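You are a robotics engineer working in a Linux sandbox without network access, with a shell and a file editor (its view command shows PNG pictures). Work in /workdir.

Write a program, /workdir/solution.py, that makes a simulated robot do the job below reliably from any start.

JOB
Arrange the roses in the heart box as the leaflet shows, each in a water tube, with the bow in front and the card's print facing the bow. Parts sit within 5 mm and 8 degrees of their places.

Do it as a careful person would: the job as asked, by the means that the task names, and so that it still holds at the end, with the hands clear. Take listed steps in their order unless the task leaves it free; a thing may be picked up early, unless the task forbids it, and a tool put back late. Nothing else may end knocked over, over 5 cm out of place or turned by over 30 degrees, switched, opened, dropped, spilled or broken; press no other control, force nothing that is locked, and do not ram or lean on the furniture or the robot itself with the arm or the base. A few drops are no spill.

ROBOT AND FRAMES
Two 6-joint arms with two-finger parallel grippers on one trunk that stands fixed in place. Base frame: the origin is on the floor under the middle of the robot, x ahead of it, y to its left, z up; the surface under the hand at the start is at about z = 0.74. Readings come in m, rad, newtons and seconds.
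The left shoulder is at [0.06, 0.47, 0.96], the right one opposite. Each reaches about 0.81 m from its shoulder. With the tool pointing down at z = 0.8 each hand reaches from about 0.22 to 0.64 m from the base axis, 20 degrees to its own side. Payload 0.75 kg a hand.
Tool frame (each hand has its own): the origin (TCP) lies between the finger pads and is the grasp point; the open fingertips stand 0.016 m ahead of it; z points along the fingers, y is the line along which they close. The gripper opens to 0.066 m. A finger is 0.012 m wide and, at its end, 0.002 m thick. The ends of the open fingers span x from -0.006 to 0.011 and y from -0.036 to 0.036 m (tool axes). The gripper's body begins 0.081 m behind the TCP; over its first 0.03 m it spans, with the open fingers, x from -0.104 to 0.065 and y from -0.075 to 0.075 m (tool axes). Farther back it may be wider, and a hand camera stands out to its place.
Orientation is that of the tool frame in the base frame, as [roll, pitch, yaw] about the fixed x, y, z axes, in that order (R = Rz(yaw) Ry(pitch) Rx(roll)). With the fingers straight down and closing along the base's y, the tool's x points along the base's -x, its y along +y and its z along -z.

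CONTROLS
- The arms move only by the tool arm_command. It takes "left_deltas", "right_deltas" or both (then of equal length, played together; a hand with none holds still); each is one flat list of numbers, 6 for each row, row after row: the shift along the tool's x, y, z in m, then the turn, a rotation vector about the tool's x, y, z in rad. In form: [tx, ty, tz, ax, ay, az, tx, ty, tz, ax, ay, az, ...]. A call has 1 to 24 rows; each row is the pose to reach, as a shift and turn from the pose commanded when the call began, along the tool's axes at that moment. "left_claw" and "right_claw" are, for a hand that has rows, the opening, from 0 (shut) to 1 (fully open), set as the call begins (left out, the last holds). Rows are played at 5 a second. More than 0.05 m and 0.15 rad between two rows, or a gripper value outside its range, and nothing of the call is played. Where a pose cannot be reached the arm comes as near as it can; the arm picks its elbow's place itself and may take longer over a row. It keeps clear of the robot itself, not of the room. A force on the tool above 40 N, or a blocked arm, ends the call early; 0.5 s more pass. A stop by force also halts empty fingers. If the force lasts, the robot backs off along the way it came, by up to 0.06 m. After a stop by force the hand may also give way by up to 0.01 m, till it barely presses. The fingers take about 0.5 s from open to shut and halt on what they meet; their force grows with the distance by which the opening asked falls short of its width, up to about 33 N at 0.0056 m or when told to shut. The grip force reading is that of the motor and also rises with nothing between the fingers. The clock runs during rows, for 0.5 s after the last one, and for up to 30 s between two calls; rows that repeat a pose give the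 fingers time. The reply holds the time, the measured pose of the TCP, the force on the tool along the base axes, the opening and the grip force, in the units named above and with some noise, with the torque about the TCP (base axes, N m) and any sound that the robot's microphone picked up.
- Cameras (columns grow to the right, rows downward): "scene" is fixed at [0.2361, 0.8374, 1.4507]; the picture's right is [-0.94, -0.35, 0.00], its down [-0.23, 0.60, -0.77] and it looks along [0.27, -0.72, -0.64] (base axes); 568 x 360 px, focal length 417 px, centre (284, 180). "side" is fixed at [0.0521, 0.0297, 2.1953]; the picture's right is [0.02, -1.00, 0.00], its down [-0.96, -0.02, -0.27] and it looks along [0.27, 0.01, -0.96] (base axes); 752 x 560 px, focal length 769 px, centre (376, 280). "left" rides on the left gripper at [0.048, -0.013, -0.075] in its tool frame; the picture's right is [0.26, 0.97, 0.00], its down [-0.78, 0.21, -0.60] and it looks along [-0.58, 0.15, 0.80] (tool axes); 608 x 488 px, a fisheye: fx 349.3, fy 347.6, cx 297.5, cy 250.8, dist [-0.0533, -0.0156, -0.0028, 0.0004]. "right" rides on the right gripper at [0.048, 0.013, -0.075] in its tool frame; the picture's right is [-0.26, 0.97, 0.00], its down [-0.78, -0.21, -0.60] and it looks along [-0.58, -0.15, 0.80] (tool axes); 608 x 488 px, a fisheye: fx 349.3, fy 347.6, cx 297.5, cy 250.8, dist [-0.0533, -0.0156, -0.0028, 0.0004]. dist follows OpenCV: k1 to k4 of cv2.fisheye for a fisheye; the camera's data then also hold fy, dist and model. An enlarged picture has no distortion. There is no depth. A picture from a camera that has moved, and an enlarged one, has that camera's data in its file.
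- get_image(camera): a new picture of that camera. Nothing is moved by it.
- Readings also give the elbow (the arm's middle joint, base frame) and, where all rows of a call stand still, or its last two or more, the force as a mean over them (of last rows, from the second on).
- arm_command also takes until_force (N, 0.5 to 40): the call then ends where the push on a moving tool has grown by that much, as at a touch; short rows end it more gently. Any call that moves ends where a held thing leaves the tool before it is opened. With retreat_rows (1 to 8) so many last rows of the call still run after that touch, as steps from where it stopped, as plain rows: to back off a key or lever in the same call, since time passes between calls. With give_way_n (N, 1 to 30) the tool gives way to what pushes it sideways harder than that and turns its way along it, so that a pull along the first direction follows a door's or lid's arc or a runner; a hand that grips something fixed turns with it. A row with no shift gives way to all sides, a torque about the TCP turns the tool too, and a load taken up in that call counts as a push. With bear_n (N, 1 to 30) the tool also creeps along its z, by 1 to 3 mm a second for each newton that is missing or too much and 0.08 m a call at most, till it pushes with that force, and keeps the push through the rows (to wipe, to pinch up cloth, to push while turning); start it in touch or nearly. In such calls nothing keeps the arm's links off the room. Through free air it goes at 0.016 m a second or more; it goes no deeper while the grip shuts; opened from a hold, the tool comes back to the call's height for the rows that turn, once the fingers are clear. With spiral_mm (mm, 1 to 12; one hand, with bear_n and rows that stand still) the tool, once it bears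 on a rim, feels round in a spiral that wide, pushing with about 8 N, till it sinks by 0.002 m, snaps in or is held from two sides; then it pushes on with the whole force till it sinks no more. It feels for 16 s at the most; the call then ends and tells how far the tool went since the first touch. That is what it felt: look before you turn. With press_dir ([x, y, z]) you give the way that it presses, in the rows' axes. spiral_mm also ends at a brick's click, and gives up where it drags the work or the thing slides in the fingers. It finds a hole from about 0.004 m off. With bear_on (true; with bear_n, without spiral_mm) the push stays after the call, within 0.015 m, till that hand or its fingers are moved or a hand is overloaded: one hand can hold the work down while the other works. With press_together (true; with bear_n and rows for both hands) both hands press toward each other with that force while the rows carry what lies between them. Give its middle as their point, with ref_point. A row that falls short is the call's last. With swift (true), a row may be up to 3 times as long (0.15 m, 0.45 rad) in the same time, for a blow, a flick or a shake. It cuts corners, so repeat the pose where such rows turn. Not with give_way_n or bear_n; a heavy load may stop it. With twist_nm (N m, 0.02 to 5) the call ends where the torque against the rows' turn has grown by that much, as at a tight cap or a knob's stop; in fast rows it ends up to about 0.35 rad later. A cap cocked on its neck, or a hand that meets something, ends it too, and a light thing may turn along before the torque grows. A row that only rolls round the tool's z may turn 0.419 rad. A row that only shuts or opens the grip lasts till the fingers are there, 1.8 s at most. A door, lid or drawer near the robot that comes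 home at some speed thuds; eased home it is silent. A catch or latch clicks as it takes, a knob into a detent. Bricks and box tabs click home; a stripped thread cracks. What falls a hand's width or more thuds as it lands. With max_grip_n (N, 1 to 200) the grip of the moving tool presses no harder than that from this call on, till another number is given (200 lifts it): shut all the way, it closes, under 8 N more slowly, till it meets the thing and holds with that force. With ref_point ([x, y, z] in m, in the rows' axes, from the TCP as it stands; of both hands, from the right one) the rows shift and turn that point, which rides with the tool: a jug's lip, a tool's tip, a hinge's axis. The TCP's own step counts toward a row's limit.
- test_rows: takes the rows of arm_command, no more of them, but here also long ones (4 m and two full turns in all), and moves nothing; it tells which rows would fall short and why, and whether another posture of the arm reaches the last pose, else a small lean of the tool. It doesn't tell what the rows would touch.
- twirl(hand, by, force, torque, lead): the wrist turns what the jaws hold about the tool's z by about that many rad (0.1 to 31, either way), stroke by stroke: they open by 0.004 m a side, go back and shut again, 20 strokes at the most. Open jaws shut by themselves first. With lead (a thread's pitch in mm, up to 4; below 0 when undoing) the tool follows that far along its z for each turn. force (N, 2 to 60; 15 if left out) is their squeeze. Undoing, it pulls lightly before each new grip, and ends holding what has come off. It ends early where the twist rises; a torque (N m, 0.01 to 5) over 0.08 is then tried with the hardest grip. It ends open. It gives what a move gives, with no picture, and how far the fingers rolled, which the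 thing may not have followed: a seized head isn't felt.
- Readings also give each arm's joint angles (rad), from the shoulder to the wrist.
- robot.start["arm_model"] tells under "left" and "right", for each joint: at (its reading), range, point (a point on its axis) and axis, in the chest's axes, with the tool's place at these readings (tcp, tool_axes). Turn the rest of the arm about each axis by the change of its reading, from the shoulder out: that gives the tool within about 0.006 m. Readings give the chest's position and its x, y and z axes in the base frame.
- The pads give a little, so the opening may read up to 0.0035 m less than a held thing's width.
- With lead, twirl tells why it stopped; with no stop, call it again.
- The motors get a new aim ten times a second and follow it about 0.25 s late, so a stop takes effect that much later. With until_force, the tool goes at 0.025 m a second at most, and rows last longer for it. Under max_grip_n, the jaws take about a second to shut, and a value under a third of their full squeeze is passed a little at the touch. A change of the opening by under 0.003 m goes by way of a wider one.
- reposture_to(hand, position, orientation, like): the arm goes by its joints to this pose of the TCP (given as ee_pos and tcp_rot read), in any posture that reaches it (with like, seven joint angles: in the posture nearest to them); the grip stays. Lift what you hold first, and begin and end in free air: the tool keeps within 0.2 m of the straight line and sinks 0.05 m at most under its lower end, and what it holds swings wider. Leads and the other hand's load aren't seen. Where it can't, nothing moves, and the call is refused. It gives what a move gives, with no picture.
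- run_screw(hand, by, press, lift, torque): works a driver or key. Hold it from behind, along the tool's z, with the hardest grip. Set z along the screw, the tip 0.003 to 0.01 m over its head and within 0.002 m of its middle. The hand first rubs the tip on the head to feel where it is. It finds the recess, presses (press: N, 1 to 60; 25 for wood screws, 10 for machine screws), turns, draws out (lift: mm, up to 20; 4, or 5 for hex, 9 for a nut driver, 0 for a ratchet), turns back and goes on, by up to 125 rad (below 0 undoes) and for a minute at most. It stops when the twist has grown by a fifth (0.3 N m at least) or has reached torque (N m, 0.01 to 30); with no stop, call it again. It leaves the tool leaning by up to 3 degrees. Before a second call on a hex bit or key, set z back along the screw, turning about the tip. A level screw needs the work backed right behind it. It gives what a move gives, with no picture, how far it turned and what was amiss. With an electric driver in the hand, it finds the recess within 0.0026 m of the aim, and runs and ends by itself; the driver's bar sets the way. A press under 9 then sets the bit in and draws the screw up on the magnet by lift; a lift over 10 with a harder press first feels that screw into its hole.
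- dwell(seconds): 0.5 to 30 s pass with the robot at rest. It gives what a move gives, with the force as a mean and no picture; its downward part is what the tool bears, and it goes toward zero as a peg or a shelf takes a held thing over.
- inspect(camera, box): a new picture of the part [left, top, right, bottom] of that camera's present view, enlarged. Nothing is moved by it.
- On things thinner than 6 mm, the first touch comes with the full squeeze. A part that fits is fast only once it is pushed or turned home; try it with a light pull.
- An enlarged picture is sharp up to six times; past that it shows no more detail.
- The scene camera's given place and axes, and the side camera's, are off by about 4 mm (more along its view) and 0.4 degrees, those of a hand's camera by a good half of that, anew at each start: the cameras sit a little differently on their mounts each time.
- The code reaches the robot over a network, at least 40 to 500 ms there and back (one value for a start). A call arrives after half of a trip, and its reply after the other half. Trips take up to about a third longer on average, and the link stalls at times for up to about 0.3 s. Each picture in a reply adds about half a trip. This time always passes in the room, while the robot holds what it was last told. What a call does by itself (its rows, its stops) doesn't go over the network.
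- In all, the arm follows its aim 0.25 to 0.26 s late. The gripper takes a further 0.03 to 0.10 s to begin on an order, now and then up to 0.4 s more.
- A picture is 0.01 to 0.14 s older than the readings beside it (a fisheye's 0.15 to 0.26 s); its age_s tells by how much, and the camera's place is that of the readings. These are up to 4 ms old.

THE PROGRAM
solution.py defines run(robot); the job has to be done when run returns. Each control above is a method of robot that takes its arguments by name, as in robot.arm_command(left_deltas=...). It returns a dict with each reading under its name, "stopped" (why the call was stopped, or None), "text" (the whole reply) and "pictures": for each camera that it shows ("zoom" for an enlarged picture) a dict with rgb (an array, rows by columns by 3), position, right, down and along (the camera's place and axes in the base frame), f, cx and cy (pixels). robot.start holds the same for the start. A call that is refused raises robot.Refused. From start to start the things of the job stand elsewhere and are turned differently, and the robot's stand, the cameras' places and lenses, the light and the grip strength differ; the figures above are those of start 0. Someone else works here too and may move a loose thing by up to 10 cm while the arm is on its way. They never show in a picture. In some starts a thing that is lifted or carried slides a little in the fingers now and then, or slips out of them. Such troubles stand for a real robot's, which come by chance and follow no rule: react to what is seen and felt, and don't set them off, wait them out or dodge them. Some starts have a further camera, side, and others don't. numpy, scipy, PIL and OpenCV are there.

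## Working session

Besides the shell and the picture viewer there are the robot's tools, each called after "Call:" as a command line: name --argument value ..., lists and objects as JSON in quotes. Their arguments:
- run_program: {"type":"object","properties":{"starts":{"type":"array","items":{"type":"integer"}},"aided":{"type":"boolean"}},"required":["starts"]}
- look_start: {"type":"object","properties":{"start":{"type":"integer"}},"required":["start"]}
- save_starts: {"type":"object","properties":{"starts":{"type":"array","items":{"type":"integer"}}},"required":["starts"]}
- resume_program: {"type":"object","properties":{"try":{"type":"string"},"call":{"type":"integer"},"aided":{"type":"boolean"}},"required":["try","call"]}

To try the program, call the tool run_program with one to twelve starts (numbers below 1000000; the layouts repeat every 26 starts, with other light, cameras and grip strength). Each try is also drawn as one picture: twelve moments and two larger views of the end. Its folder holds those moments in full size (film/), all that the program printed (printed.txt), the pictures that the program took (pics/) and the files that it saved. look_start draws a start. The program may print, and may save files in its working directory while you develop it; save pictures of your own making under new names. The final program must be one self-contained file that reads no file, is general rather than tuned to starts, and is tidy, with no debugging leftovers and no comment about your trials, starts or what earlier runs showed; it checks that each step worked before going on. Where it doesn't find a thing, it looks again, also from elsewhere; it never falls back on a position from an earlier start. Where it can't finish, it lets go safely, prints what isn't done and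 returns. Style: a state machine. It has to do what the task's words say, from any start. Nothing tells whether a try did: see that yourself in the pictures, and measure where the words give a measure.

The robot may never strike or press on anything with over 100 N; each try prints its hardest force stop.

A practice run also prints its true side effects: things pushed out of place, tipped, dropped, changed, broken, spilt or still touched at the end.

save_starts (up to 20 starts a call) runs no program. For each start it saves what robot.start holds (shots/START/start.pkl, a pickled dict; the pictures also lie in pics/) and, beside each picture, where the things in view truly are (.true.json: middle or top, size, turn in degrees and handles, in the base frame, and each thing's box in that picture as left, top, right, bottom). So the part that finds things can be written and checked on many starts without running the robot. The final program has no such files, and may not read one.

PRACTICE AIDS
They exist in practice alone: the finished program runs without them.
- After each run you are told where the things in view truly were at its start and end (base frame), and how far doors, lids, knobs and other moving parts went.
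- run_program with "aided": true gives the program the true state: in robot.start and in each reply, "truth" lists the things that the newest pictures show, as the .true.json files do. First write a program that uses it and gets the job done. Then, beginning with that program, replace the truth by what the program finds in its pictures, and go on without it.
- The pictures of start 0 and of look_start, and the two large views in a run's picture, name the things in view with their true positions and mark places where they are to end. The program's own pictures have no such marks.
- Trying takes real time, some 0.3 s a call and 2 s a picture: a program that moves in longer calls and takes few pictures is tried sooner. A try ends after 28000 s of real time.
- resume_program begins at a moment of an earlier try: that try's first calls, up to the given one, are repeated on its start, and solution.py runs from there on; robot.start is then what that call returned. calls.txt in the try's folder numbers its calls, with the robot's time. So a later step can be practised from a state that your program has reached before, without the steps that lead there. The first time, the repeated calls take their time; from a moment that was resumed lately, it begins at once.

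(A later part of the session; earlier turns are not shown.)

```bash
cd /workdir && cat src/e_hand.py
```

```text
# ---------------------------------------------------------------- taking and seating parts

class Hand(Arm):
    """An arm that takes parts and seats them, steering by its camera."""

    CLEAR = TABLE + 0.175

    def __init__(self, robot, name):
        self.part = self.hold = self.origin = None
        super().__init__(robot, name)

    @property
    def held(self):
        return self.pose @ self.hold

    def strain(self, pose):
        """How awkward a pose is; over 1 it should not be used."""
        q = self.joints(pose)
        x, _, z = carry(pose, GRIPPER).T
        room = np.minimum(np.maximum(x - DECK_FRONT, z - DECK_TOP), z - TABLE).min()
        limits = [(norm(self.wrist(pose)) - self.STRETCH) * 100, (abs(q[5]) - 2.75) * 8, (abs(q[3]) - 1.7) * 3, (0.55 - q[4]) * 4,
                  (q[4] - 2.0) * 10, (q[1] - 1.15) * 20, (20 * MM - room) * 100]
        return np.maximum(limits, 0).sum() + 0.02 * q[5] ** 2 + 0.3 * (1 + pose[2, 2])

    def easiest_grasp(self, part, poses, turns, leans, point=(0, 0, 0)):
        """The grasp with the least strain at all the part's poses."""
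        grasps = [part.grasp(turn * DEG, lean * DEG, point) for turn, lean in product(turns, leans)]
        return min(grasps, key=lambda grasp: sum(self.strain(pose @ grasp) for pose in poses))

    def easiest_turn(self, pose, grasp, turns):
        """The least strain with which a round part is held, and the turn about its axis that gives it."""
        return min((self.strain(spun(pose, turn * DEG) @ grasp), turn * DEG) for turn in turns)

    def facing(self, point):
        return flat(*point[:2], self.bearing(point), point[2])

    def note(self, reply):
        super().note(reply)
        if self.part and (self.gap < self.part.width / 2 - MM or "left the tool" in str(reply["stopped"])):
            lost, self.part, self.command = self.part, None, self.read
            raise Trouble(f"the {lost.name} left the fingers")

    def clear_of(self, *poses):
        """Poses above those that are too low to travel at."""
        floor = self.CLEAR + max(self.part.length if self.part else 0, 45 * MM)
        return [self.within_reach(at_height(pose, floor)) for pose in poses if pose[2, 3] < floor - 3 * MM]

    def travel(self, target, **options):
        """Goes up, across above everything on the table, and down to the target."""
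        self.move(*self.clear_of(self.pose, target), self.within_reach(target), **options)

    def park(self):
        side = np.sign(self.shoulder[1])
        place = tool_pose((0.36, 0.38 * side, 1.03), -0.3 * side)
        if norm((self.pose - place)[:3, 3]) > 0.04:
            self.travel(place)

    def withdraw(self):
        """Rises from wherever a step broke off; empty fingers open first."""
        if not self.part:
            self.grip(self.gap + 12 * MM)
        for pose in self.clear_of(self.pose):
            self.move(pose, speed=0.08, free=False)
        self.regain()

    def standoff(self, distance):
        """The tool's pose about a point that the camera sees between the open fingers, or clear of what they hold."""
        seat = self.given_mount[:3, 3]
        return frame(-seat - distance * unit(np.array([45 if self.part else 15, 0, 15]) * MM - seat))

    def vantage(self, point, distance, turn=0.0, tilt=0.0):
        poses = [tool_pose(point, self.bearing(point) + turn, tilt + more * DEG) @ self.standoff(distance) for more in range(0, 42, 2)]
        return next((pose for pose in poses if self.reaches(pose)), poses[-1])

    def view_of(self, point, distance, turn=0.0, tilt=0.0, margin=None):
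        self.travel(self.vantage(point, distance, turn, tilt), **({} if self.part else self.opening(self.SPAN)))
        return self.look([point], margin) if margin else self.look()

    def approach(self, part, pose, grasp):
        self.travel(raised(pose, 35 * MM) @ grasp, **self.opening(max(part.opening, 40 * MM)))

    def examine(self, part, pose, hidden):
        """Fits a part that stands in a hole, in a close picture."""
        view = self.look(part.ends(pose, hidden), 40 * MM)
        fit = best_fit(lambda pose: part.edges(view, pose, hidden), around(pose, 5 * MM), slack(4, 4, 0, 0.5, 0.5, part.rest[5]))
        if fit.support < 0.55:
            raise Trouble(f"the {part.name} is not where it should be")
        return fit.pose

    def misfit(self, part, home, hidden):
        """A part's pose in the frame of its place, from a close picture; None if it is not there."""
        view = self.look(np.vstack([carry(home, part.body[-1]), part.ends(raised(home, 10 * MM), hidden)])
                         if part is CARD else part.ends(raised(home, 10 * MM), hidden), 40 * MM)
        fit = best_fit(lambda pose: part.edges(view, pose, hidden - (pose - home)[2, 3]),
                       [raised(home, rise) for rise in np.arange(0, hidden - 5 * MM, 5 * MM)], slack(*part.rest))
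        return inv(home) @ fit.pose if fit.support > 0.5 else None

    def take(self, part, pose, grasp, draw):
        """Comes down on a part, grips it and draws it out."""
        self.move(raised(pose, 22 * MM) @ grasp, pose @ grasp, speed=0.06, **self.opening(part.opening))
        self.close_on(part, pose, grasp)
        self.move(self.within_reach(raised(pose, draw) @ grasp), speed=0.06, free=False)

    def close_on(self, part, pose, grasp):
        self.settle(pose @ grasp, 1.2 * MM)
        self.grip(0, 6, max_grip_n=part.force)
        if abs(self.gap - part.width) > max(0.22 * part.width, 3 * MM):
            self.grip(part.opening)
            raise Trouble(f"the fingers missed the {part.name}")
        self.part, self.hold, self.origin = part, inv(self.pose) @ pose, self.pose
        self.hold[1, 3] = 0

    def bring(self, *poses, **options):
        """Moves the held part through poses; gives how far it stays short of the last, along its axis."""
        self.move(*[pose @ inv(self.hold) for pose in poses], **options)
        return (inv(poses[-1]) @ self.held)[2, 3]

    def swings(self, widest):
        """The held part as it may have swung between the fingers."""
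        across = range(-16, 17, 4) if self.part is ROSE else [0]
        turns = sorted(product(across, range(-widest, widest + 1, 3), [0]), key=lambda turn: np.hypot(2 * turn[0], turn[1]))
        return [self.held @ frame(turn=np.multiply(turn, DEG)) for turn in turns]

    def fit_held(self, view, hidden):
        return best_fit(lambda pose: self.part.pointed_edges(view, pose, hidden), self.swings(30), slack(*self.part.play))

    @property
    def sees_tip(self):
        return carry(self.hold, -UP * self.part.length)[0] < 50 * MM

    def sight(self, mouth, seat, screens):
        """Measures the held part and the mouth below it in one picture."""
        part = self.part
        view = self.look(np.vstack([carry(self.held, part.body[0]), mouth[:3, 3]]), 20 * MM)
        held = self.fit_held(view, 0)
        if held.support < 0.5:
            raise Trouble(f"the {part.name} sits wrong in the fingers")
        self.hold = inv(view.tool) @ held.pose
        screens = [carry(held.pose, solid) for solid in part.body] + [solid for solid in screens if solid[:, 2].max() > mouth[2, 3]]
        return find_mouth(view, mouth, seat, screens)

    def enter(self, mouth, seat, screens=(), slant=np.eye(4)):
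        """Steers the held part's tip into a mouth; gives the mouth as seen."""
        length, dip, sighted = self.part.length, 12 * MM, self.sees_tip

        def hover(mouth):
            return raised(mouth @ slant, length + seat.hover) @ inv(self.hold) @ frame(seat.aside)

        self.travel(hover(mouth))
        for attempt in range(4):
            if attempt:
                self.move(shifted(self.pose, UP * seat.hover), self.within_reach(hover(mouth)), speed=0.06)
            seen = self.sight(mouth, seat, screens) if sighted else mouth
            if seen is None:
                continue
            mouth, rim = seen, raised(seen @ slant, length)
            if norm(carry((hover(mouth) - self.pose) @ self.hold, -UP * length)) > 12 * MM:
                continue
            self.bring(raised(rim, 11 * MM), raised(rim, 5 * MM), speed=0.05)
            self.settle(raised(rim, 5 * MM) @ inv(self.hold))
            if self.bring(raised(rim, -dip), speed=0.025, free=False) < 6 * MM and (not sighted or self.is_in(mouth, seat)):
                return mouth
        raise Trouble(f"the {self.part.name} does not go in")

    def is_in(self, mouth, seat):
        """Whether the held part is seen to end in a mouth, and not beside it."""
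        hidden = self.part.length + carry(inv(self.held), mouth[:3, 3])[2]
        view = self.look(self.part.ends(self.held), 30 * MM)
        end = self.part.ends(self.fit_held(view, hidden - 3 * MM).pose, hidden)[1]
        return norm(view.on_level(view.project(end), mouth[2, 3]) - mouth[:3, 3]) < seat.leeway

    def let_go(self, gap, way):
        self.part = None
        self.grip(gap, 4)
        self.move(self.within_reach(shifted(self.pose, way)), speed=0.08)

    def put_back(self):
        """Lets a held part go where it was taken."""
        self.travel(shifted(self.origin, UP * 50 * MM))
        self.move(shifted(self.origin, UP * 3 * MM), speed=0.03, free=False)
        self.let_go(self.gap + 13 * MM, UP * 50 * MM)

    def seat(self, mouth, seat, screens=(), slant=np.eye(4)):
        """Puts the held part into a mouth and lets go; gives the mouth as seen."""
        mouth = self.enter(mouth, seat, screens, slant)
        self.bring(raised(mouth @ slant, self.part.length - seat.release), speed=0.04, free=False)
        self.let_go(self.gap + 13 * MM, (mouth @ slant)[:3, 2] * 35 * MM)
        return mouth

    def press(self, part, home, rise):
        """Pushes a part that stands proud home with the shut fingertips."""
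        down = home @ tool_pose(UP * (part.top - 4 * MM), 0, 10 * DEG) @ frame((-3.5 * MM, 0, -15 * MM))
        self.travel(shifted(down, UP * (rise + 15 * MM)), **self.opening(0))
        self.move(down, speed=0.02, free=False)
```

```bash
cd /workdir && cat src/f_job.py
```

```text
# ---------------------------------------------------------------- the job

# In the leaflet's order: colour, socket, and the hand's turn that keeps its fingers off the clip and the other blooms.
BOUQUET = [("white", 0, 0), ("pink", 1, 0), ("pink", 2, 0), ("red", 3, -45), ("red", 4, 45), ("red", 5, 0), ("red", 6, 0), ("red", 7, 0)]
TUBE_ORDER = [3, 4, 5, 6, 0, 1, 2, 7]
STATIONS = [(0.36, 0.46), (0.36, 0.32), (0.26, 0.24), (0.24, 0.10), (0.40, 0.14), (0.46, 0.28), (0.30, 0.0), (0.22, 0.38), (0.42, 0.60)]
BOX_OUTLINE = heart(70.5 * MM, 0, 12 * MM)
FOOTPRINTS = {"box": (0.115, 0.118), "tube rack": TUBE_RACK[:2], "pick block": PICK_BLOCK[:2] + (0, 12 * MM)}

# `place` is the mouth that the part goes into, in the box's frame; `take` is the state that fetches the part.
Step = namedtuple("Step", "name part seat place take colour", defaults=[None])


class Job:
    """A state machine: each state does one thing, checks it and gives the next state; trouble leads to `recover`."""

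    def __init__(self, robot):
        self.robot, self.left, self.right = robot, Hand(robot, "left"), Hand(robot, "right")
        self.at = {}
        self.view = self.relay = self.lent = self.trouble = None
        self.stock = list(TUBE_HOLES)
        self.done = []
        self.steps = [
            Step("the insert", INSERT, None, None, self.take_insert),
            *[Step(f"tube {number + 1}", TUBE, SOCKET, frame(SOCKETS[socket] + UP * SOCKET_RIM), self.take_tube)
              for number, socket in enumerate(TUBE_ORDER)],
            Step("the card holder", HOLDER, SQUARE, frame(CLEFT_SOCKET), self.take_holder),
            *[Step(f"rose {number + 1} ({colour})", ROSE, CAP, frame(SOCKETS[socket] + UP * CAP_TOP, UP * turn * DEG), self.take_rose, colour)
              for number, (colour, socket, turn) in enumerate(BOUQUET)],
            Step("the bow", BOW, SQUARE, frame(POINT_SOCKET, -UP * 90 * DEG), self.take_bow),
            Step("the card", CARD, SLOT, frame(CLEFT_SOCKET + UP * (HOLDER.length + HOLDER.top - SQUARE.depth), -UP * 90 * DEG), self.find_card)]

    @property
    def step(self):
        return self.steps[0]

    def run(self):
        state, visits = self.survey, Counter()
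        while state:
            visits[state, len(self.steps)] += 1
            try:
                state = state() if visits[state, len(self.steps)] <= 5 else self.give_up()
            except (Trouble, self.robot.Refused) as trouble:
                state, self.trouble = self.recover, trouble

    def advance(self):
        self.done.append(self.steps.pop(0))
        return self.step.take if self.steps else self.review

    def other(self, hand):
        return self.right if hand is self.left else self.left

    def use(self, hand):
        """Gives a hand the middle of the table."""
        self.other(hand).park()
        return hand

    def show(self, hand):
        """Has the other hand's camera measure how a part hangs whose tip is out of the hand's own picture."""
        watcher, point = self.other(self.use(hand)), np.array([0.42, 0.1 * hand.shoulder[1], 1.03])
        hand.travel(tool_pose(point, hand.bearing(point), 20 * DEG))
        views = [watcher.view_of(hand.part.ends(hand.held).mean(0), 0.3, tilt=30 * DEG, margin=90 * MM), hand.look()]
        fit = best_fit(lambda pose: [edges for view in views for edges in hand.part.edges(view, pose, 0)], hand.swings(60), slack(2, 0.5, 2, 3, 6, 0))
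        watcher.park()
        if fit.support < 0.45:
            raise Trouble(f"the {hand.part.name} is not to be seen in the fingers")
        hand.hold = inv(hand.pose) @ fit.pose

    def blooms(self):
        """The solids of the blooms that are in the box, in its frame."""
        return [bloom_solid(step.place[:3, 3] - UP * CAP.depth, 3 * MM) for step in self.done if step.part is ROSE]

    # ------------------------------------------------------------ looking

    def station_views(self, hand, stations):
        for x, y in stations:
            point = np.array([x, y * np.sign(hand.shoulder[1]), 1.06])
            hand.travel(tool_pose(point, hand.bearing(point) / 2), **({} if hand.part else hand.opening(hand.SPAN)))
            yield hand.look()

    def sweep(self, hand):
        views = list(self.station_views(hand, STATIONS[:5]))
        learn_camera(hand, views)
        return [view.again() for view in views]

    def search(self, hand, name, views=()):
        """Looks for a thing in the given pictures, then all over this hand's side of the table."""
        fits = [recognise(view, name, LOOSE) for view in views]
        more = (recognise(view, name, LOOSE) for view in self.station_views(hand, STATIONS[2:] + STATIONS[:2]))
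        for fit in chain(sorted(filter(None, fits), key=lambda fit: -fit.support ** 2 * fit.count), filter(None, more)):
            if self.confirm(hand, name, level(fit.pose), LOOSE):
                return self.at[name]
        raise Trouble(f"the {name} is not to be seen")

    def confirm(self, hand, name, place, slack=ON_TABLE, turn=0.0, shift=0.0):
        """Looks for a thing about a place, and notes where it is."""
        sight = SIGHTS[name]
        for _ in range(2):
            point = carry(place, sight.middle) + [0, shift, 0]
            self.view = hand.view_of(point, sight.distance + abs(shift), turn)
            fit = recognise(self.view, name, slack, place, self.blooms() if name == "box" else ())
            if not fit:
                return False
            place, shift = level(fit.pose), 0.0
            if norm(carry(place, sight.middle) - point) < 0.05:
                self.at[name] = place
                return True
        return False

    def find(self, hand, name):
        """Looks for a thing about where it last was, from one side after another, and then everywhere."""
        if name in self.at:
            for turn, shift in ((0, 0), (20, 0.07), (-20, -0.07)):
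                if self.confirm(hand, name, self.at[name], turn=turn * DEG, shift=shift):
                    return self.at[name]
        return self.search(hand, name)

    def sightings(self, hand, name, stations):
        """Sees a thing in full from several sides."""
        for nearness, turn, tilt in stations:
            view = hand.view_of(carry(self.at[name], SIGHTS[name].middle), SIGHTS[name].distance * nearness, turn * DEG, tilt * DEG)
            fit = recognise(view, name, LOOSE)
            if fit and fit.support > 0.62:
                yield name, view, inv(view.tool) @ fit.pose

    # ------------------------------------------------------------ states

    def survey(self):
        left, right = self.left, self.right
        left.regain()
        right.regain()
        right.park()
        views = self.sweep(left)
        self.search(left, "box", views)
        self.search(left, "tubes", views)
        seen = list(self.sightings(left, "tubes", [(0.9, 30, 0), (0.7, 0, 15), (0.7, -35, -5)]))
        self.search(left, "pick block", views)
        self.search(left, "insert", views)
        seen += self.sightings(left, "insert", [(0.85, -30, 0), (0.7, 30, -5), (0.7, 0, 12)])
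        left.park()
        self.search(right, "rose rack", self.sweep(right))
        seen += self.sightings(right, "tubes", [(0.9, -30, 0), (0.7, 0, 15), (0.7, 35, -5)])
        right.park()
        counts = Counter((name, view.arm) for name, view, _ in seen)
        if len(counts) < 3 or min(counts.values()) < 2 or np.sqrt(np.mean(learn_joints([left, right], seen) ** 2)) > 2.5:
            raise Trouble("the pictures of the table do not agree")
        self.at.update({name: level(view.again().tool @ local) for name, view, local in seen})
        self.at["tube rack"] = self.at["tubes"]
        return self.take_insert

    def take_insert(self):
        left = self.use(self.left)
        self.find(left, "pick block")
        box, insert = self.find(left, "box"), self.find(left, "insert")
        entry, middle = (raised(pose, INSERT.length) for pose in (self.dipped(box, BOX_RIM), insert))
        grasp = left.easiest_grasp(INSERT, [middle, entry], range(-30, 31, 10), range(10, 32, 3))
        if left.strain(middle @ grasp) < 0.8:
            self.lift_insert(grasp)
            return self.lay_insert
        places = [flat(box[0, 3] - x, box[1, 3] + y, yaw * DEG, middle[2, 3])
                  for x in np.arange(0.02, 0.15, 0.03) for y in np.arange(0.26, 0.47, 0.03) for yaw in (0, -50, 50)]
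        place = min(places, key=lambda place: left.strain(place @ grasp) + 100 * max(20 * MM - self.room(place, "box", "pick block"), 0)
                    + 0.1 * norm(twist(inv(place) @ middle)) + abs(norm((place[:3, 3] - left.shoulder)[:2]) - 0.45))
        self.lift_insert(left.easiest_grasp(INSERT, [middle, place], range(0, 360, 45), range(0, 41, 5)))
        left.travel(raised(place, 10 * MM - INSERT.length) @ inv(left.hold), speed=0.1)
        left.bring(level(place), speed=0.03, free=False)
        left.let_go(INSERT.opening, UP * 60 * MM)
        self.at["insert"] = level(place)
        return self.take_insert

    def lift_insert(self, grasp):
        left, insert = self.left, self.at["insert"]
        left.travel(raised(insert, INSERT.length + 60 * MM) @ grasp)
        view = left.look()
        fit = best_fit(lambda pose: insert_edges(view, pose), around(insert, 5 * MM), ON_TABLE)
        if fit.support < 0.75:
            raise Trouble("the insert is not where it was")
        left.take(INSERT, raised(fit.pose, INSERT.length), grasp, 0.05)
        left.hold = raised(left.hold, -INSERT.length)
        left.move(left.within_reach(shifted(left.pose, UP * 0.12)), speed=0.12)

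    def room(self, place, *names):
        """How far a heart of the box's size at some place stays from the named things."""
        outline = carry(place, BOX_OUTLINE)
        return min(np.max(abs(carry(inv(self.at[name]), outline) - SIGHTS[name].middle)[:, :2] - FOOTPRINTS[name], axis=1).min() for name in names)

    @staticmethod
    def dipped(box, height, back=0.0, dip=12 * DEG):
        """The insert over the box's floor with its point dipped, so that the box's corner guides it in."""
        return box @ frame((back - 0.09, 0, height), (0, -dip, 0)) @ frame((0.09, 0, 0))

    def lay_insert(self):
        left, box = self.left, self.at["box"]
        above = self.dipped(box, BOX_RIM + 25 * MM, 7 * MM) @ inv(left.hold)
        left.move(left.within_reach(at_height(above, left.pose[2, 3])), left.within_reach(above), speed=0.15)
        view = left.look()
        fit = fit_shape(lambda pose: socket_edges(view, pose), left.held, [3 * MM] * 3 + [3 * DEG] * 3)
        left.hold = inv(view.tool) @ fit.pose
        path = [self.dipped(box, BOX_RIM + z * MM, back * MM) for z, back in ((15, 7), (-8, 7), (-10, -2), (-48, -2))]
        left.move(*[left.within_reach(pose @ inv(left.hold)) for pose in path], speed=0.035, free=False)
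        if left.held[2, 3] > path[-1][2, 3] + 12 * MM:
            raise Trouble("the insert does not go into the box")
        way = self.way_for_box()
        path = [self.dipped(pose, 32 * MM, dip=dip * DEG) @ inv(left.hold) for pose, dip in zip(way, (4, 0))]
        left.move(*map(left.within_reach, path), speed=0.07, free=False)
        self.at["box"] = way[-1]
        left.bring(raised(way[-1], BOX_FLOOR + 6 * MM), speed=0.04, free=False)
        left.let_go(INSERT.opening, UP * 60 * MM)
        return self.check_insert

    def way_for_box(self):
        """The shortest free way along the table to where the left hand reaches every socket."""
        box, shoulder = self.at["box"], self.left.shoulder
        start = np.r_[box[:2, 3], heading(box[:, 0])]

        def room(place):
            return self.room(flat(*place), "tube rack", "pick block")

        def cost(corner, goal):
            tight = min(room(place) for place in np.vstack([np.linspace(start, corner, 12)[1:], np.linspace(corner, goal, 6)[1:]]))
            beyond = norm(goal[:2] + [0.035, -0.02] - shoulder[:2]) - 0.555
            return norm((goal - start)[:2]) + 20 * max(beyond, 0) + 100 * max(15 * MM - tight, 0) + 5 * max(30 * MM - room(goal), 0)

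        ways = [(np.r_[start[0] - first, start[1] + side - near / 2, 0], np.r_[start[0] - near, start[1] + side, 0])
                for side in np.arange(0.04, 0.45, 0.02) for near in np.arange(0, 0.13, 0.015) for first in (0, near / 2)]
        return [flat(*place) for place in min(ways, key=lambda way: cost(*way))]

    def check_insert(self):
        box = self.find(self.left, "box")
        view = self.left.view_of(carry(box, (-0.02, 0, 0.04)), 0.2)
        fit = best_fit(lambda pose: socket_edges(view, pose), around(raised(box, BOX_FLOOR), 5 * MM), LOOSE / 2)
        if fit.support < 0.7 or fit.pose[2, 3] > TABLE + BOX_FLOOR + 5 * MM or fit.pose[2, 2] < np.cos(3 * DEG):
            raise Trouble("the insert does not lie flat in the box")
        self.at["box"] = level(fit.pose)
        return self.advance()

    def take_tube(self):
        left = self.left
        if not self.stock:
            raise Trouble("no tube is left in the rack")
        tube = left.facing(carry(self.at["tube rack"], self.stock.pop(0) + UP * TUBE.length))
        left.approach(TUBE, tube, TUBE.grasp())
        left.take(TUBE, left.examine(TUBE, tube, 20 * MM), TUBE.grasp(), 26 * MM)
        return self.set_part

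    def set_part(self):
        step, box = self.step, self.at["box"]
        mouth = self.use(self.left).seat(box @ step.place, step.seat, [carry(box, bloom) for bloom in self.blooms()])
        self.at["box"] = mouth @ inv(step.place)
        return self.check_part

    def check_part(self):
        if not self.seated():
            raise Trouble(f"{self.step.name} is not in its place")
        return self.advance()

    def seated(self):
        """Whether the step's part, which the left hand is just above, sits in its place; one that stands proud is pushed home."""
        left, (_, part, seat, place, _, colour) = self.left, self.step
        home = raised(self.at["box"] @ place, part.length - seat.depth)
        if colour:
            return shows_rose(left.look(ROSE.ends(home, seat.depth), 40 * MM), home, colour, seat.depth)
        for pressed in range(2):
            if pressed or part in (BOW, CARD):
                left.travel(left.vantage(home[:3, 3], 0.18, -left.bearing(home[:3, 3]), 20 * DEG), **left.opening(left.SPAN))
            misfit = left.misfit(part, home, seat.depth)
            if misfit is None or misfit[2, 3] < 8 * MM:
                return misfit is not None
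            left.press(part, home, misfit[2, 3])
        return False

    def take_holder(self):
        left = self.left
        holder = self.find(left, "pick block") @ frame(HOLDER_HOLE + UP * HOLDER.length)
        left.approach(HOLDER, holder, HOLDER.grasp())
        left.take(HOLDER, left.examine(HOLDER, holder, 28 * MM), HOLDER.grasp(), 36 * MM)
        return self.set_part

    def take_rose(self):
        right, colour = self.use(self.right), self.step.colour
        rack = self.find(right, "rose rack")
        roses = [right.facing(head) for head in carry(rack, ROSE_HOLES + UP * ROSE.length)]
        roses = [rose for rose in roses if tints(self.view, carry(rose, patch(12 * MM, 7 * MM)))[colour] > 0.55]
        for rose in sorted(roses, key=lambda rose: norm(rose[:3, 3] - right.shoulder)):
            grasp = min((ROSE.grasp(lean=lean * DEG) for lean in range(18, 50, 4)),
                        key=lambda grasp: right.strain(raised(rose, 15 * MM) @ grasp) + self.plan_relay(grasp)[0])
            right.approach(ROSE, rose, grasp)
            if shows_rose(right.look(ROSE.ends(rose, 40 * MM), 40 * MM), rose, colour, 40 * MM):
                right.take(ROSE, rose, grasp, 46 * MM)
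                return self.pass_rose
        raise Trouble(f"no {colour} rose is to be seen")

    def plan_relay(self, grasp):
        """The hole and lean in the tube rack that suit both hands best: their strain, the mouth, and the right hand's slant."""
        mouths = [self.at["tube rack"] @ flat(*hole[:2], angle * DEG, TUBE_RACK[2]) for hole in TUBE_HOLES for angle in (-135, -45, 135)]
        mouths, plans = [mouth for mouth in mouths if leaning(mouth)[0, 3] > DECK_FRONT + 45 * MM], []
        for mouth in sorted(mouths, key=lambda mouth: max(norm(mouth[:3, 3] - hand.shoulder) for hand in (self.left, self.right)))[:12]:
            taking, _ = self.left.easiest_turn(raised(leaning(mouth), 35 * MM), ROSE.grasp(), (0, -60, 60))
            for tilt in (24, 32, 16):
                slant = frame(turn=(0, tilt * DEG, 0))
                giving, turn = self.right.easiest_turn(raised(mouth @ slant, ROSE.length + 25 * MM), grasp, (0, -40, 40, 140, 180, 220))
                plans.append((giving + taking + 0.1 * (tilt != 24), mouth, spun(slant, turn)))
        return min(plans, key=lambda plan: plan[0])

    def pass_rose(self):
        """Stands the rose in the emptied tube rack, which both hands reach."""
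        right = self.use(self.right)
        if not right.sees_tip:
            self.show(right)
            self.find(right, "tube rack")
        _, mouth, slant = self.plan_relay(inv(right.hold))
        self.relay = right.seat(mouth, RACK_HOLE, slant=slant)
        return self.take_over_rose

    def take_over_rose(self):
        left, mouth = self.use(self.left), self.relay
        rose = leaning(mouth)
        solids = [carry(rose, solid) for solid in ROSE.body]
        sides = [rose @ tool_pose(-UP * 50 * MM, turn * DEG, tilt * DEG) @ left.standoff(0.2) for turn in (-90, -55, 55, 90) for tilt in (15, 25)]
        left.travel(min(sides, key=left.strain), **left.opening(left.SPAN))
        view = left.look(ROSE.ends(rose), 40 * MM)
        mouth = find_mouth(view, mouth, RACK_HOLE, solids)
        lean = None if mouth is None else find_lean(view, mouth)
        if lean is None:
            raise Trouble("the rose does not stand where it was put")
        _, turn = left.easiest_turn(raised(leaning(mouth, lean), 35 * MM), ROSE.grasp(), range(-60, 61, 15))
        left.approach(ROSE, spun(leaning(mouth, lean), turn), ROSE.grasp())
        closer = find_mouth(left.look([mouth[:3, 3]], 30 * MM), mouth, RACK_HOLE, solids)
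        left.take(ROSE, spun(leaning(mouth if closer is None else closer, lean), turn), ROSE.grasp(), 32 * MM)
        self.relay = None
        return self.set_part

    def take_bow(self):
        left = self.left
        bow = spun(self.find(left, "pick block") @ frame(BOW_HOLE + UP * BOW.length), -90 * DEG)
        left.approach(BOW, bow, BOW.grasp())
        left.take(BOW, left.examine(BOW, bow, 28 * MM), BOW.grasp(), 36 * MM)
        return self.set_part

    def find_card(self):
        """Notes the card's pose, with its print on the side of -y."""
        right = self.use(self.right)
        card = raised(self.find(right, "card block"), CARD_MIDDLE)
        right.travel(right.vantage(card[:3, 3], 0.18, heading(card[:, 1]) - right.bearing(card[:3, 3]), 15 * DEG))
        card = right.examine(CARD, card, 12 * MM)
        self.at["card"] = card if shows_print(right.look(carry(card, CARD_SOLID)), card) else spun(card, np.pi)
        return self.take_card

    def take_card(self):
        left, card = self.left, self.at["card"]
        poses = [raised(card, 20 * MM), raised(self.at["box"] @ self.step.place, CARD.length + SLOT.hover)]
        grasp = left.easiest_grasp(CARD, poses, [0], range(15, 51, 5), np.array([-12, 0, 16]) * MM)
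        if left.strain(poses[0] @ grasp) > 0.8 and not self.lent:
            return self.lend_stand
        self.use(left).approach(CARD, card, grasp)
        left.take(CARD, left.examine(CARD, card, 12 * MM), grasp, 25 * MM)
        return self.set_part

    def lend_stand(self):
        """Stands the card with its block on the tube rack, where the left hand can take it with the print the right way."""
        places = [self.left.facing(carry(self.at["tube rack"], (0, y * MM, TUBE_RACK[2]))) for y in (-45, 0, 45)]
        place = min(places, key=lambda place: max(norm(place[:3, 3] - hand.shoulder) for hand in (self.left, self.right)))
        home = level(self.at["card"])
        self.carry_stand(home, place)
        self.lent, self.at["card"] = (place, home), raised(place, CARD_MIDDLE)
        return self.take_card

    def carry_stand(self, *places):
        right, (start, end) = self.use(self.right), (raised(place, STAND.length) for place in places)
        grasp = right.easiest_grasp(STAND, [start, end], (0, 180), range(0, 36, 5))
        right.travel(raised(start, 70 * MM) @ grasp, **right.opening(STAND.opening))
        right.take(STAND, start, grasp, 10 * MM)
        right.bring(at_height(start, TABLE + 65 * MM), at_height(end, TABLE + 65 * MM), raised(end, 10 * MM), speed=0.1)
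        right.bring(raised(end, -MM), speed=0.02, free=False)
        right.let_go(STAND.opening, UP * 70 * MM)

    def review(self):
        if self.lent:
            self.carry_stand(*self.lent)
            self.lent = None
        left = self.use(self.left)
        self.refind_box(left)
        left.look([carry(self.at["box"], UP * 0.12)], 0.13)
        left.park()

    def refind_box(self, hand):
        """Keeps what the sockets told of the box's pose, unless its rim is seen elsewhere."""
        before = self.at["box"]
        if norm(carry(self.find(hand, "box") - before, BOX_OUTLINE), axis=1).max() < 12 * MM:
            self.at["box"] = before

    def recover(self):
        """Finds out where the step's part and its place now are, and goes on from there."""
        left, right = self.left, self.right
        left.withdraw()
        right.withdraw()
        if right.part is STAND:
            right.put_back()
        if "tube rack" not in self.at or not self.steps:
            return self.survey if self.steps else self.review
        step = self.step
        if step.part is INSERT:
            return self.lay_insert if left.part else self.take_insert
        if right.part:
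            self.find(self.use(right), "tube rack")
            return self.pass_rose
        self.refind_box(self.use(left))
        if left.part:
            return self.set_part
        if self.relay is not None:
            before = self.at["tube rack"]
            self.relay = self.find(left, "tube rack") @ inv(before) @ self.relay
            return self.take_over_rose
        left.approach(step.part, raised(self.at["box"] @ step.place, step.part.length - step.seat.release), step.part.grasp())
        if self.seated():
            return self.advance()
        if step.part is TUBE:
            rack = self.find(left, "tube rack")
            self.stock = [hole for hole in TUBE_HOLES
                          if sample(self.view.green, self.view.project(carry(rack, circle(6 * MM, 73 * MM) + hole))).mean() > 0.5]
        return step.take

    def give_up(self):
        for hand in (self.left, self.right):
            try:
                hand.withdraw()
                if hand.part:
                    self.use(hand).put_back()
                hand.park()
            except (Trouble, self.robot.Refused) as trouble:
                print(f"The {hand.name} hand is not clear: {trouble}")
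        print(f"Stopped, since {self.trouble}. Not done: {', '.join(step.name for step in self.steps) or 'the last look'}.")


def run(robot):
    Job(robot).run()
```

```bash
cd /workdir && cat dev/off.py dev/ed.py dev/trace.py dev/h1.py dev/mk.sh dev/resume.py dev/t44.py; ls runs | tail -40; df -h /workdir | tail -1; nproc
```

```text
import json,glob,pickle,sys,os
sys.path.insert(0,'/workdir/dev')
from montage import montage
for _f in sorted(glob.glob('/workdir/src/*.py')): exec(compile(open(_f).read(),_f,'exec'))
np.set_printoptions(suppress=True,linewidth=170,precision=2)
def loadpic(f):
    d=json.load(open(f[:-4]+'.json'));d['rgb']=cv2.imread(f)[:,:,::-1].copy();return d
def readpose(r,h): return frame(r[h+'_ee_pos'],Rotation.from_euler('xyz',r[h+'_tcp_rot']).as_rotvec())
import types
def FakeArm(start,name):
    a=Arm(types.SimpleNamespace(start=pickle.load(open(f'/workdir/shots/{start%26}/start.pkl','rb'))),name);a.gap=.066;return a
def draw(view,edges,pose,k=2,img=None,col=(0,255,255),gamma=.7):
    if img is None: img=cv2.resize((255*(view.raw[:,:,::-1]/255)**gamma).astype(np.uint8),None,fx=k,fy=k,interpolation=cv2.INTER_CUBIC)
    for e in edges:
        if hasattr(e,'points') and e.view is not view: continue
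        P=e.points if hasattr(e,'points') else e
        for u in view.project(carry(pose,P)):
            if abs(u).max()<5e3: cv2.circle(img,tuple(int(x) for x in ((u+.5)*k-.5)*8),8 if k>1 else 6,col,-1,cv2.LINE_AA,3)
    return img
def crop(img,view,P,k,pad=20,size=None):
    u=view.project(P);a=np.clip(u.min(0)-pad,0,view.size-10);b=np.clip(u.max(0)+pad,a+5,view.size)
    c=img[int(a[1]*k):int(b[1]*k),int(a[0]*k):int(b[0]*k)]
    if size: f=size/max(c.shape[:2]);c=cv2.resize(c,None,fx=f,fy=f,interpolation=cv2.INTER_AREA if f<1 else cv2.INTER_CUBIC)
    return c
def vv(T): return twist(T)*np.r_[[1e3]*3,[1/DEG]*3]
def dataset(start,run='008'):
    d=f'/workdir/runs/{run}_start{start}';tags=json.load(open(d+'/tags.json'));fs=[f for f in sorted(glob.glob(d+'/pics/*.png')) if '/000_' not in f]
    return [(t,f.split('_')[-1][:-4],f) for t,f in zip(tags,fs)],json.load(open(d+'/truth.json'))
S8=(0,2,8,10,11,12,16,19)
def calarm(s,n):
    a=FakeArm(s,n);a.zero,a.mount,a.gains=pickle.load(open('/workdir/out/cal2.pkl','rb'))[s][n];a.knows_fingers=True;return a
def truthposes(tr):
    tu=np.array([t['centre'] for t in tr if 'water' in t['name']]);K=(tu[3]+tu[4])/2
    H=lambda t:flat(*t['centre'][:2],(t['yaw']+90)*DEG)@frame((.0365,0,0))
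    return dict(tubes=flat(*K[:2],heading(tu[3]-tu[0])+np.pi/2),box=H(tr[0]),insert=H(tr[1]))
def ls(build,x0,reach,n=3):
    x=np.array(x0,float)
    for it in range(n):
        ms=[]
        for e,pose in build(x):
            u=e.view.project(carry(pose,e.points));keep=np.all((u>3)&(u<e.view.size-4),1)&(sample(e.view.clear,u)>.9)
            e2,f,w=match_edges(e,pose,reach/(it+1),True);ms.append((keep,e2.normals,f,w))
        r=least_squares(lambda y:np.concatenate([np.sum((e.view.project(carry(p,e.points[k]))-f)*N,1)*w for (e,p),(k,N,f,w) in zip(build(y),ms)]+[(y-x0)*.1]),x,loss='cauchy',f_scale=.5,max_nfev=12);x=r.x
    return x
import functools
@functools.lru_cache(None)
def rundata(r):
    d='/workdir/runs/'+r.replace('_','_start')
    return pickle.load(open(d+'/fits.pkl','rb')),[f for f in sorted(glob.glob(d+'/pics/*.png'),key=lambda f:int(f.split('/')[-1].split('_')[0])) if '/000_' not in f]
def load(r,i,pic=None):
    FS,P=rundata(r);F=FS[i];a=FakeArm(0,F['arm'][0]);_,a.zero,a.mount,a.gains,a.gap,a.given_mount=F['arm'];a.knows_fingers=True
    return View(a,loadpic(P[(pic or F['pic'])-1])),F
def show(ims,cols=4,size=400,labels=None):
    o=[]
    for im in ims:
        if im.dtype!=np.uint8: im=np.clip(im*255,0,255).astype(np.uint8)
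        if im.ndim==2: im=cv2.cvtColor(im,cv2.COLOR_GRAY2BGR)
        f=size/max(im.shape[:2]);o.append(cv2.resize(im,None,fx=f,fy=f,interpolation=cv2.INTER_AREA if f<1 else cv2.INTER_CUBIC))
    cv2.imwrite('/workdir/out/a.png',montage(o,min(cols,len(o)),1,labels or ['']*len(o)))
def rectify(v,pose,ys,zs,k=5,grid=10):
    Y,Z=np.meshgrid(np.arange(ys[1],ys[0],-1/k),np.arange(zs[1],zs[0],-1/k));im=sample(v.raw,v.project(carry(pose,np.dstack([0*Y,Y,Z])*MM)))[:,:,::-1].copy()
    for y in range(-200,200,grid):
        for z in range(-200,200,grid): cv2.circle(im,(int((ys[1]-y)*k),int((zs[1]-z)*k)),2 if y and z%50 else 3,(255,0,255),-1)
    return im
def loadcal(r,i,pic=None):
    "with the run's final calibration"
    v,F=load(r,i,pic);A=[G['arm'] for G in rundata(r)[0] if G['arm'][0]==F['arm'][0]][-1];v.arm.zero=A[1];return v.again(),F
def runs(*names): return [d.split('/')[-2].replace('start','') for a in names for d in sorted(glob.glob(f'/workdir/runs/{a}_*/fits.pkl'))]
def sub(p,*pairs):
    p='/workdir/'+p;s=open(p).read()
    for a,b in zip(pairs[::2],pairs[1::2]):
        assert s.count(a)==1,(p,s.count(a),a);s=s.replace(a,b)
    open(p,'w').write(s)
def cut(p,a,b,new):
    "replace from a up to (not including) b"
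    p='/workdir/'+p;s=open(p).read();assert s.count(a)==1,(p,s.count(a),a);i=s.index(a);j=s.index(b,i+1) if b else len(s)
    open(p,'w').write(s[:i]+new+s[j:])

# ---- dev instrumentation (appended for practice runs only)
import builtins,json,traceback,pickle,sys,time
np.set_printoptions(suppress=True,linewidth=200,precision=1)
_f=open('log.txt','w');_S=dict(t=0,pic=0,truth=None,call=0);_FITS=[]
def log(*a): builtins.print(*a,file=_f,flush=True)
def print(*a): builtins.print(*a);log('PRINT',*a)
def vv(T): return twist(T)*np.r_[[1e3]*3,[1/DEG]*3]
def err(a,T): return np.r_[(a.pose-T)[:3,3]*1e3,twist(a.pose@inv(T))[3:]/DEG].round(1)
class _Robot:
    def __init__(s,r): s.r=r;s.start=r.start;s.Refused=r.Refused;s.seen={}
    def __getattr__(s,k):
        def f(**kw):
            o=getattr(s.r,k)(**kw);_S['t']=o.get('time',_S['t']);_S['call']+=1
            for p in (o.get('pictures') or {}).values(): _S['pic']+=1;p['n']=_S['pic']
            if o.get('stopped'): log('  STOPPED call',_S['call'],o['stopped'][:120])
            for l in o.get('text','').split('\n'):
                if k in('arm_command','reposture_to') and l.strip() and not l.startswith(('left_','right_','time','chest')) and 'joints allow' not in l: log('  TEXT',_S['t'],l[:200])
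            if o.get('truth'): _S['truth']=o['truth']
            return o
        return f
_fit=fit_shape
def fit_shape(shape,guess,*a,**k):
    F=_fit(shape,guess,*a,**k);E=shape(F.pose);v=E[0].view;fr=sys._getframe(1)
    while fr.f_code.co_name.startswith('<'): fr=fr.f_back
    who=fr.f_code.co_name
    if who in('learn_camera','best_fit') or (who=='recognise' and F.support<.45): return F
    return _rec(F,E,guess,who+' '+str(fr.f_locals.get('name','')))
def _rec(F,E,guess,who):
    v=E[0].view
    _FITS.append(dict(who=who,pic=v.picture.get('n'),px=np.vstack([v.project(carry(F.pose,e.points)) for e in E if e.view is v]).astype('f4'),support=F.support,guess=guess,pose=F.pose,arm=(v.arm.name,v.arm.zero,v.arm.mount,v.arm.gains,v.gap,v.arm.given_mount),state=_S.get('state')))
    log('    fit#%d'%(len(_FITS)-1),who,'sup %.2f n %d'%(F.support,F.count),vv(inv(guess)@F.pose));return F
if 'best_fit' in globals():
    _best=best_fit
    def best_fit(shape,guesses,*a,**k):
        guesses=list(guesses);F=_best(shape,guesses,*a,**k);return _rec(F,shape(F.pose),guesses[0],sys._getframe(1).f_code.co_name)
_bc=shows_rose
def shows_rose(view,P,col,hid):
    c=_bc(view,P,col,hid)
    _rec(Fit(P,tints(view,carry(P,patch(.018,.007)))[col],100*sum(tints(view,carry(P,patch(.007,hid-ROSE.length))).values()),0),[Edges(view,0,circle(.025,.005),0)],P,'bloom %s'%col)
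    return c
def _wrap(cls,name,after):
    f=getattr(cls,name)
    def g(s,*a,**k):
        r=f(s,*a,**k);after(s,r,*a,**k);return r
    g.__name__=name;setattr(cls,name,g)
_wrap(Arm,'move',lambda s,r,*T,**k:(k.get('free',True) is False or norm(err(s,T[-1])[:3])>4) and log('    move',s.name,sys._getframe(3).f_code.co_name,err(s,T[-1]),'gap %.1f'%(s.gap*1e3)))
_wrap(Arm,'settle',lambda s,r,T,*a,**k:log('    settle',err(s,T)))
_wrap(Arm,'grip',lambda s,r,g,*a,**k:g==0 and log('    grip %.1f'%(s.gap*1e3)))
_wrap(Hand,'is_in',lambda s,r,*a:r or log('    NOT IN'))
_J=[]
_wrap(Arm,'play',lambda s,r,P,**k:_J.append((s.name,_S['t'],np.array([s.joints(p) for p in P[-3:]]),s.joints(s.read),getattr(getattr(s,'part',0),'name',None),sys._getframe(2).f_locals.get('free'),r)))
_lj=learn_joints
def learn_joints(arms,S):
    m=_lj(arms,S);log('  zero',[a.zero/DEG for a in arms],'rms',np.sqrt((m**2).mean(0)),len(S));return m
import io
_ST={}
class _P(pickle.Pickler):
    def persistent_id(s,o):
        if isinstance(o,_Robot): return 'robot'
        if isinstance(o,Step): return 'step:'+o.name
        if isinstance(o,np.ndarray) and o.shape==(488,608,3): return 'rgb'
        if isinstance(o,(Part,type,type(log))):
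            for k,v in globals().items():
                if v is o: return k
def _dump(o):
    b=io.BytesIO();_P(b).dump({k:(('hand',vars(v)) if isinstance(v,Hand) else v) for k,v in vars(o).items()});return b.getvalue()
_init=Job.__init__
def _restore(job,robot,b):
    global Hand
    H=Hand;Hand=lambda *a:None;_init(job,robot);Hand=H;steps={s.name:s for s in job.steps}
    class U(pickle.Unpickler):
        def persistent_load(s,k): return robot if k=='robot' else steps[k[5:]] if k[:5]=='step:' else np.zeros((488,608,3),'u1') if k=='rgb' else globals()[k]
    for k,v in U(io.BytesIO(b)).load().items():
        if type(v) is tuple and v and type(v[0]) is str and v[0]=='hand': h=Hand.__new__(Hand);vars(h).update(v[1]);v=h
        setattr(job,k,v)
def _state(name):
    f=getattr(Job,name)
    def g(s):
        _S['state']=name;log('STATE',name,s.steps[0].name if s.steps else '','t=%.0f'%_S['t'],'call',_S['call'],'cpu %.0f'%time.process_time())
        _ST[_S['call']]=name,_dump(s);pickle.dump(_ST,open('states.pkl','wb'))
        try: r=f(s)
        except Trouble as t: log('  TROUBLE',t);raise
        finally: pickle.dump(_FITS,open('fits.pkl','wb'));pickle.dump(_J,open('joints.pkl','wb'))
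        return HOOK(s,name,r)
    g.__name__=name;setattr(Job,name,g)
def HOOK(job,name,r): return r
for _n in list(vars(Job)):
    if _n in('survey','find_card','give_up') or _n.split('_')[0] in('take','set','lend','check','recover','lay','pass','rescue','review'): _state(_n)
def truthlog(robot,*w,cam='scene'):
    for t in robot.get_image(camera=cam).get('truth') or []:
        if any(k in t['name'] for k in w): log('  TRUTH',t['name'],t['centre'],t['yaw'],t['tilt'],t['foot_top_z'])
_run=run
def run(robot):
    try: _run(_Robot(robot));log('END t=%.0f'%_S['t'])
    except Exception: log('CRASH',traceback.format_exc()[-700:])
    pickle.dump(_FITS,open('fits.pkl','wb'))
_T=[]
def _tlog(reply):
    for t in reply.get('truth') or []:
        if not any(o['name']==t['name'] and norm(np.subtract(o['centre'],t['centre']))<.003 for o in _T):
            _T.append(t);log('  TRUTH',t['name'],t['centre'],t['yaw'],t['tilt'],t['foot_top_z'])
def HOOK(job,name,r):
    if name in('survey','take_insert','check_insert','check_part','pass_rose','recover','review'):
        if not _T: _T.extend(job.robot.start.get('truth') or [])
        if not _T: return r
        if name=='check_part' and job.done[-1].part not in(TUBE,ROSE): _tlog(job.robot.inspect(camera='left',box=[270,70,350,150]))
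        else: _tlog(job.robot.get_image(camera='side' if 'side' in job.robot.start['pictures'] else 'scene'))
    return r
#!/bin/bash
# usage: mk.sh [extra files]
cd /workdir; for f in src/*.py; do cat $f; echo; echo; done > solution.py; for f in "$@"; do cat $f; done >> solution.py; python3 -m py_compile solution.py
"""resume.py RUN_START CALL [state] -> dev/_resume.py"""
import sys,pickle,base64,zlib
S=pickle.load(open('/workdir/runs/'+sys.argv[1].replace('_','_start',1)+'/states.pkl','rb'));c=int(sys.argv[2]);n,b=S[c]
if len(sys.argv)>3: n=sys.argv[3]
open('/workdir/dev/_resume.py','w').write(f'''
import base64,zlib
_S['call']={c}
Job.__init__=lambda s,r:_restore(s,r,zlib.decompress(base64.b64decode({base64.b64encode(zlib.compress(b))!r})))
Job.survey=Job.{n}
''')
src=open('/workdir/dev/t43.py').read();exec(src[:src.index('if __name__')])
ims=[]
for d in('018_start124','018_start125'):
    vs,s,a=sweepviews('/workdir/runs/'+d);v=vs[0];print(s,vv(inv(a.given_mount)@a.mount))
    st=np.array([x.colour for x in vs]);m=st.mean(0).mean(2);sd=st.std(0).sum(2)
    for im in((m-3.5)/2,sd/1.5):
        im=cv2.resize(np.dstack([np.clip(im*255,0,255).astype('u1')]*3),None,fx=2,fy=2)
        ims.append(draw(v,finger_edges(v,0,v.tool),v.tool,2,im)[200:900])
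show(ims,2,760)
011_start12
011_start19
011_start2
011_start8
012_start0
012_start2
013_start0
014_start0
014_start19
014_start2
014_start8
015_start0
015_start19
015_start8
016_start26
016_start28
016_start34
016_start37
016_start38
016_start42
017_start11
017_start34
017_start37
017_start42
017_start52
017_start54
017_start59
017_start64
018_start108
018_start109
018_start110
018_start111
018_start113
018_start117
018_start118
018_start119
018_start121
018_start122
018_start124
018_start125
/dev/vda        252G  9.3G   72G  12% /
2
```

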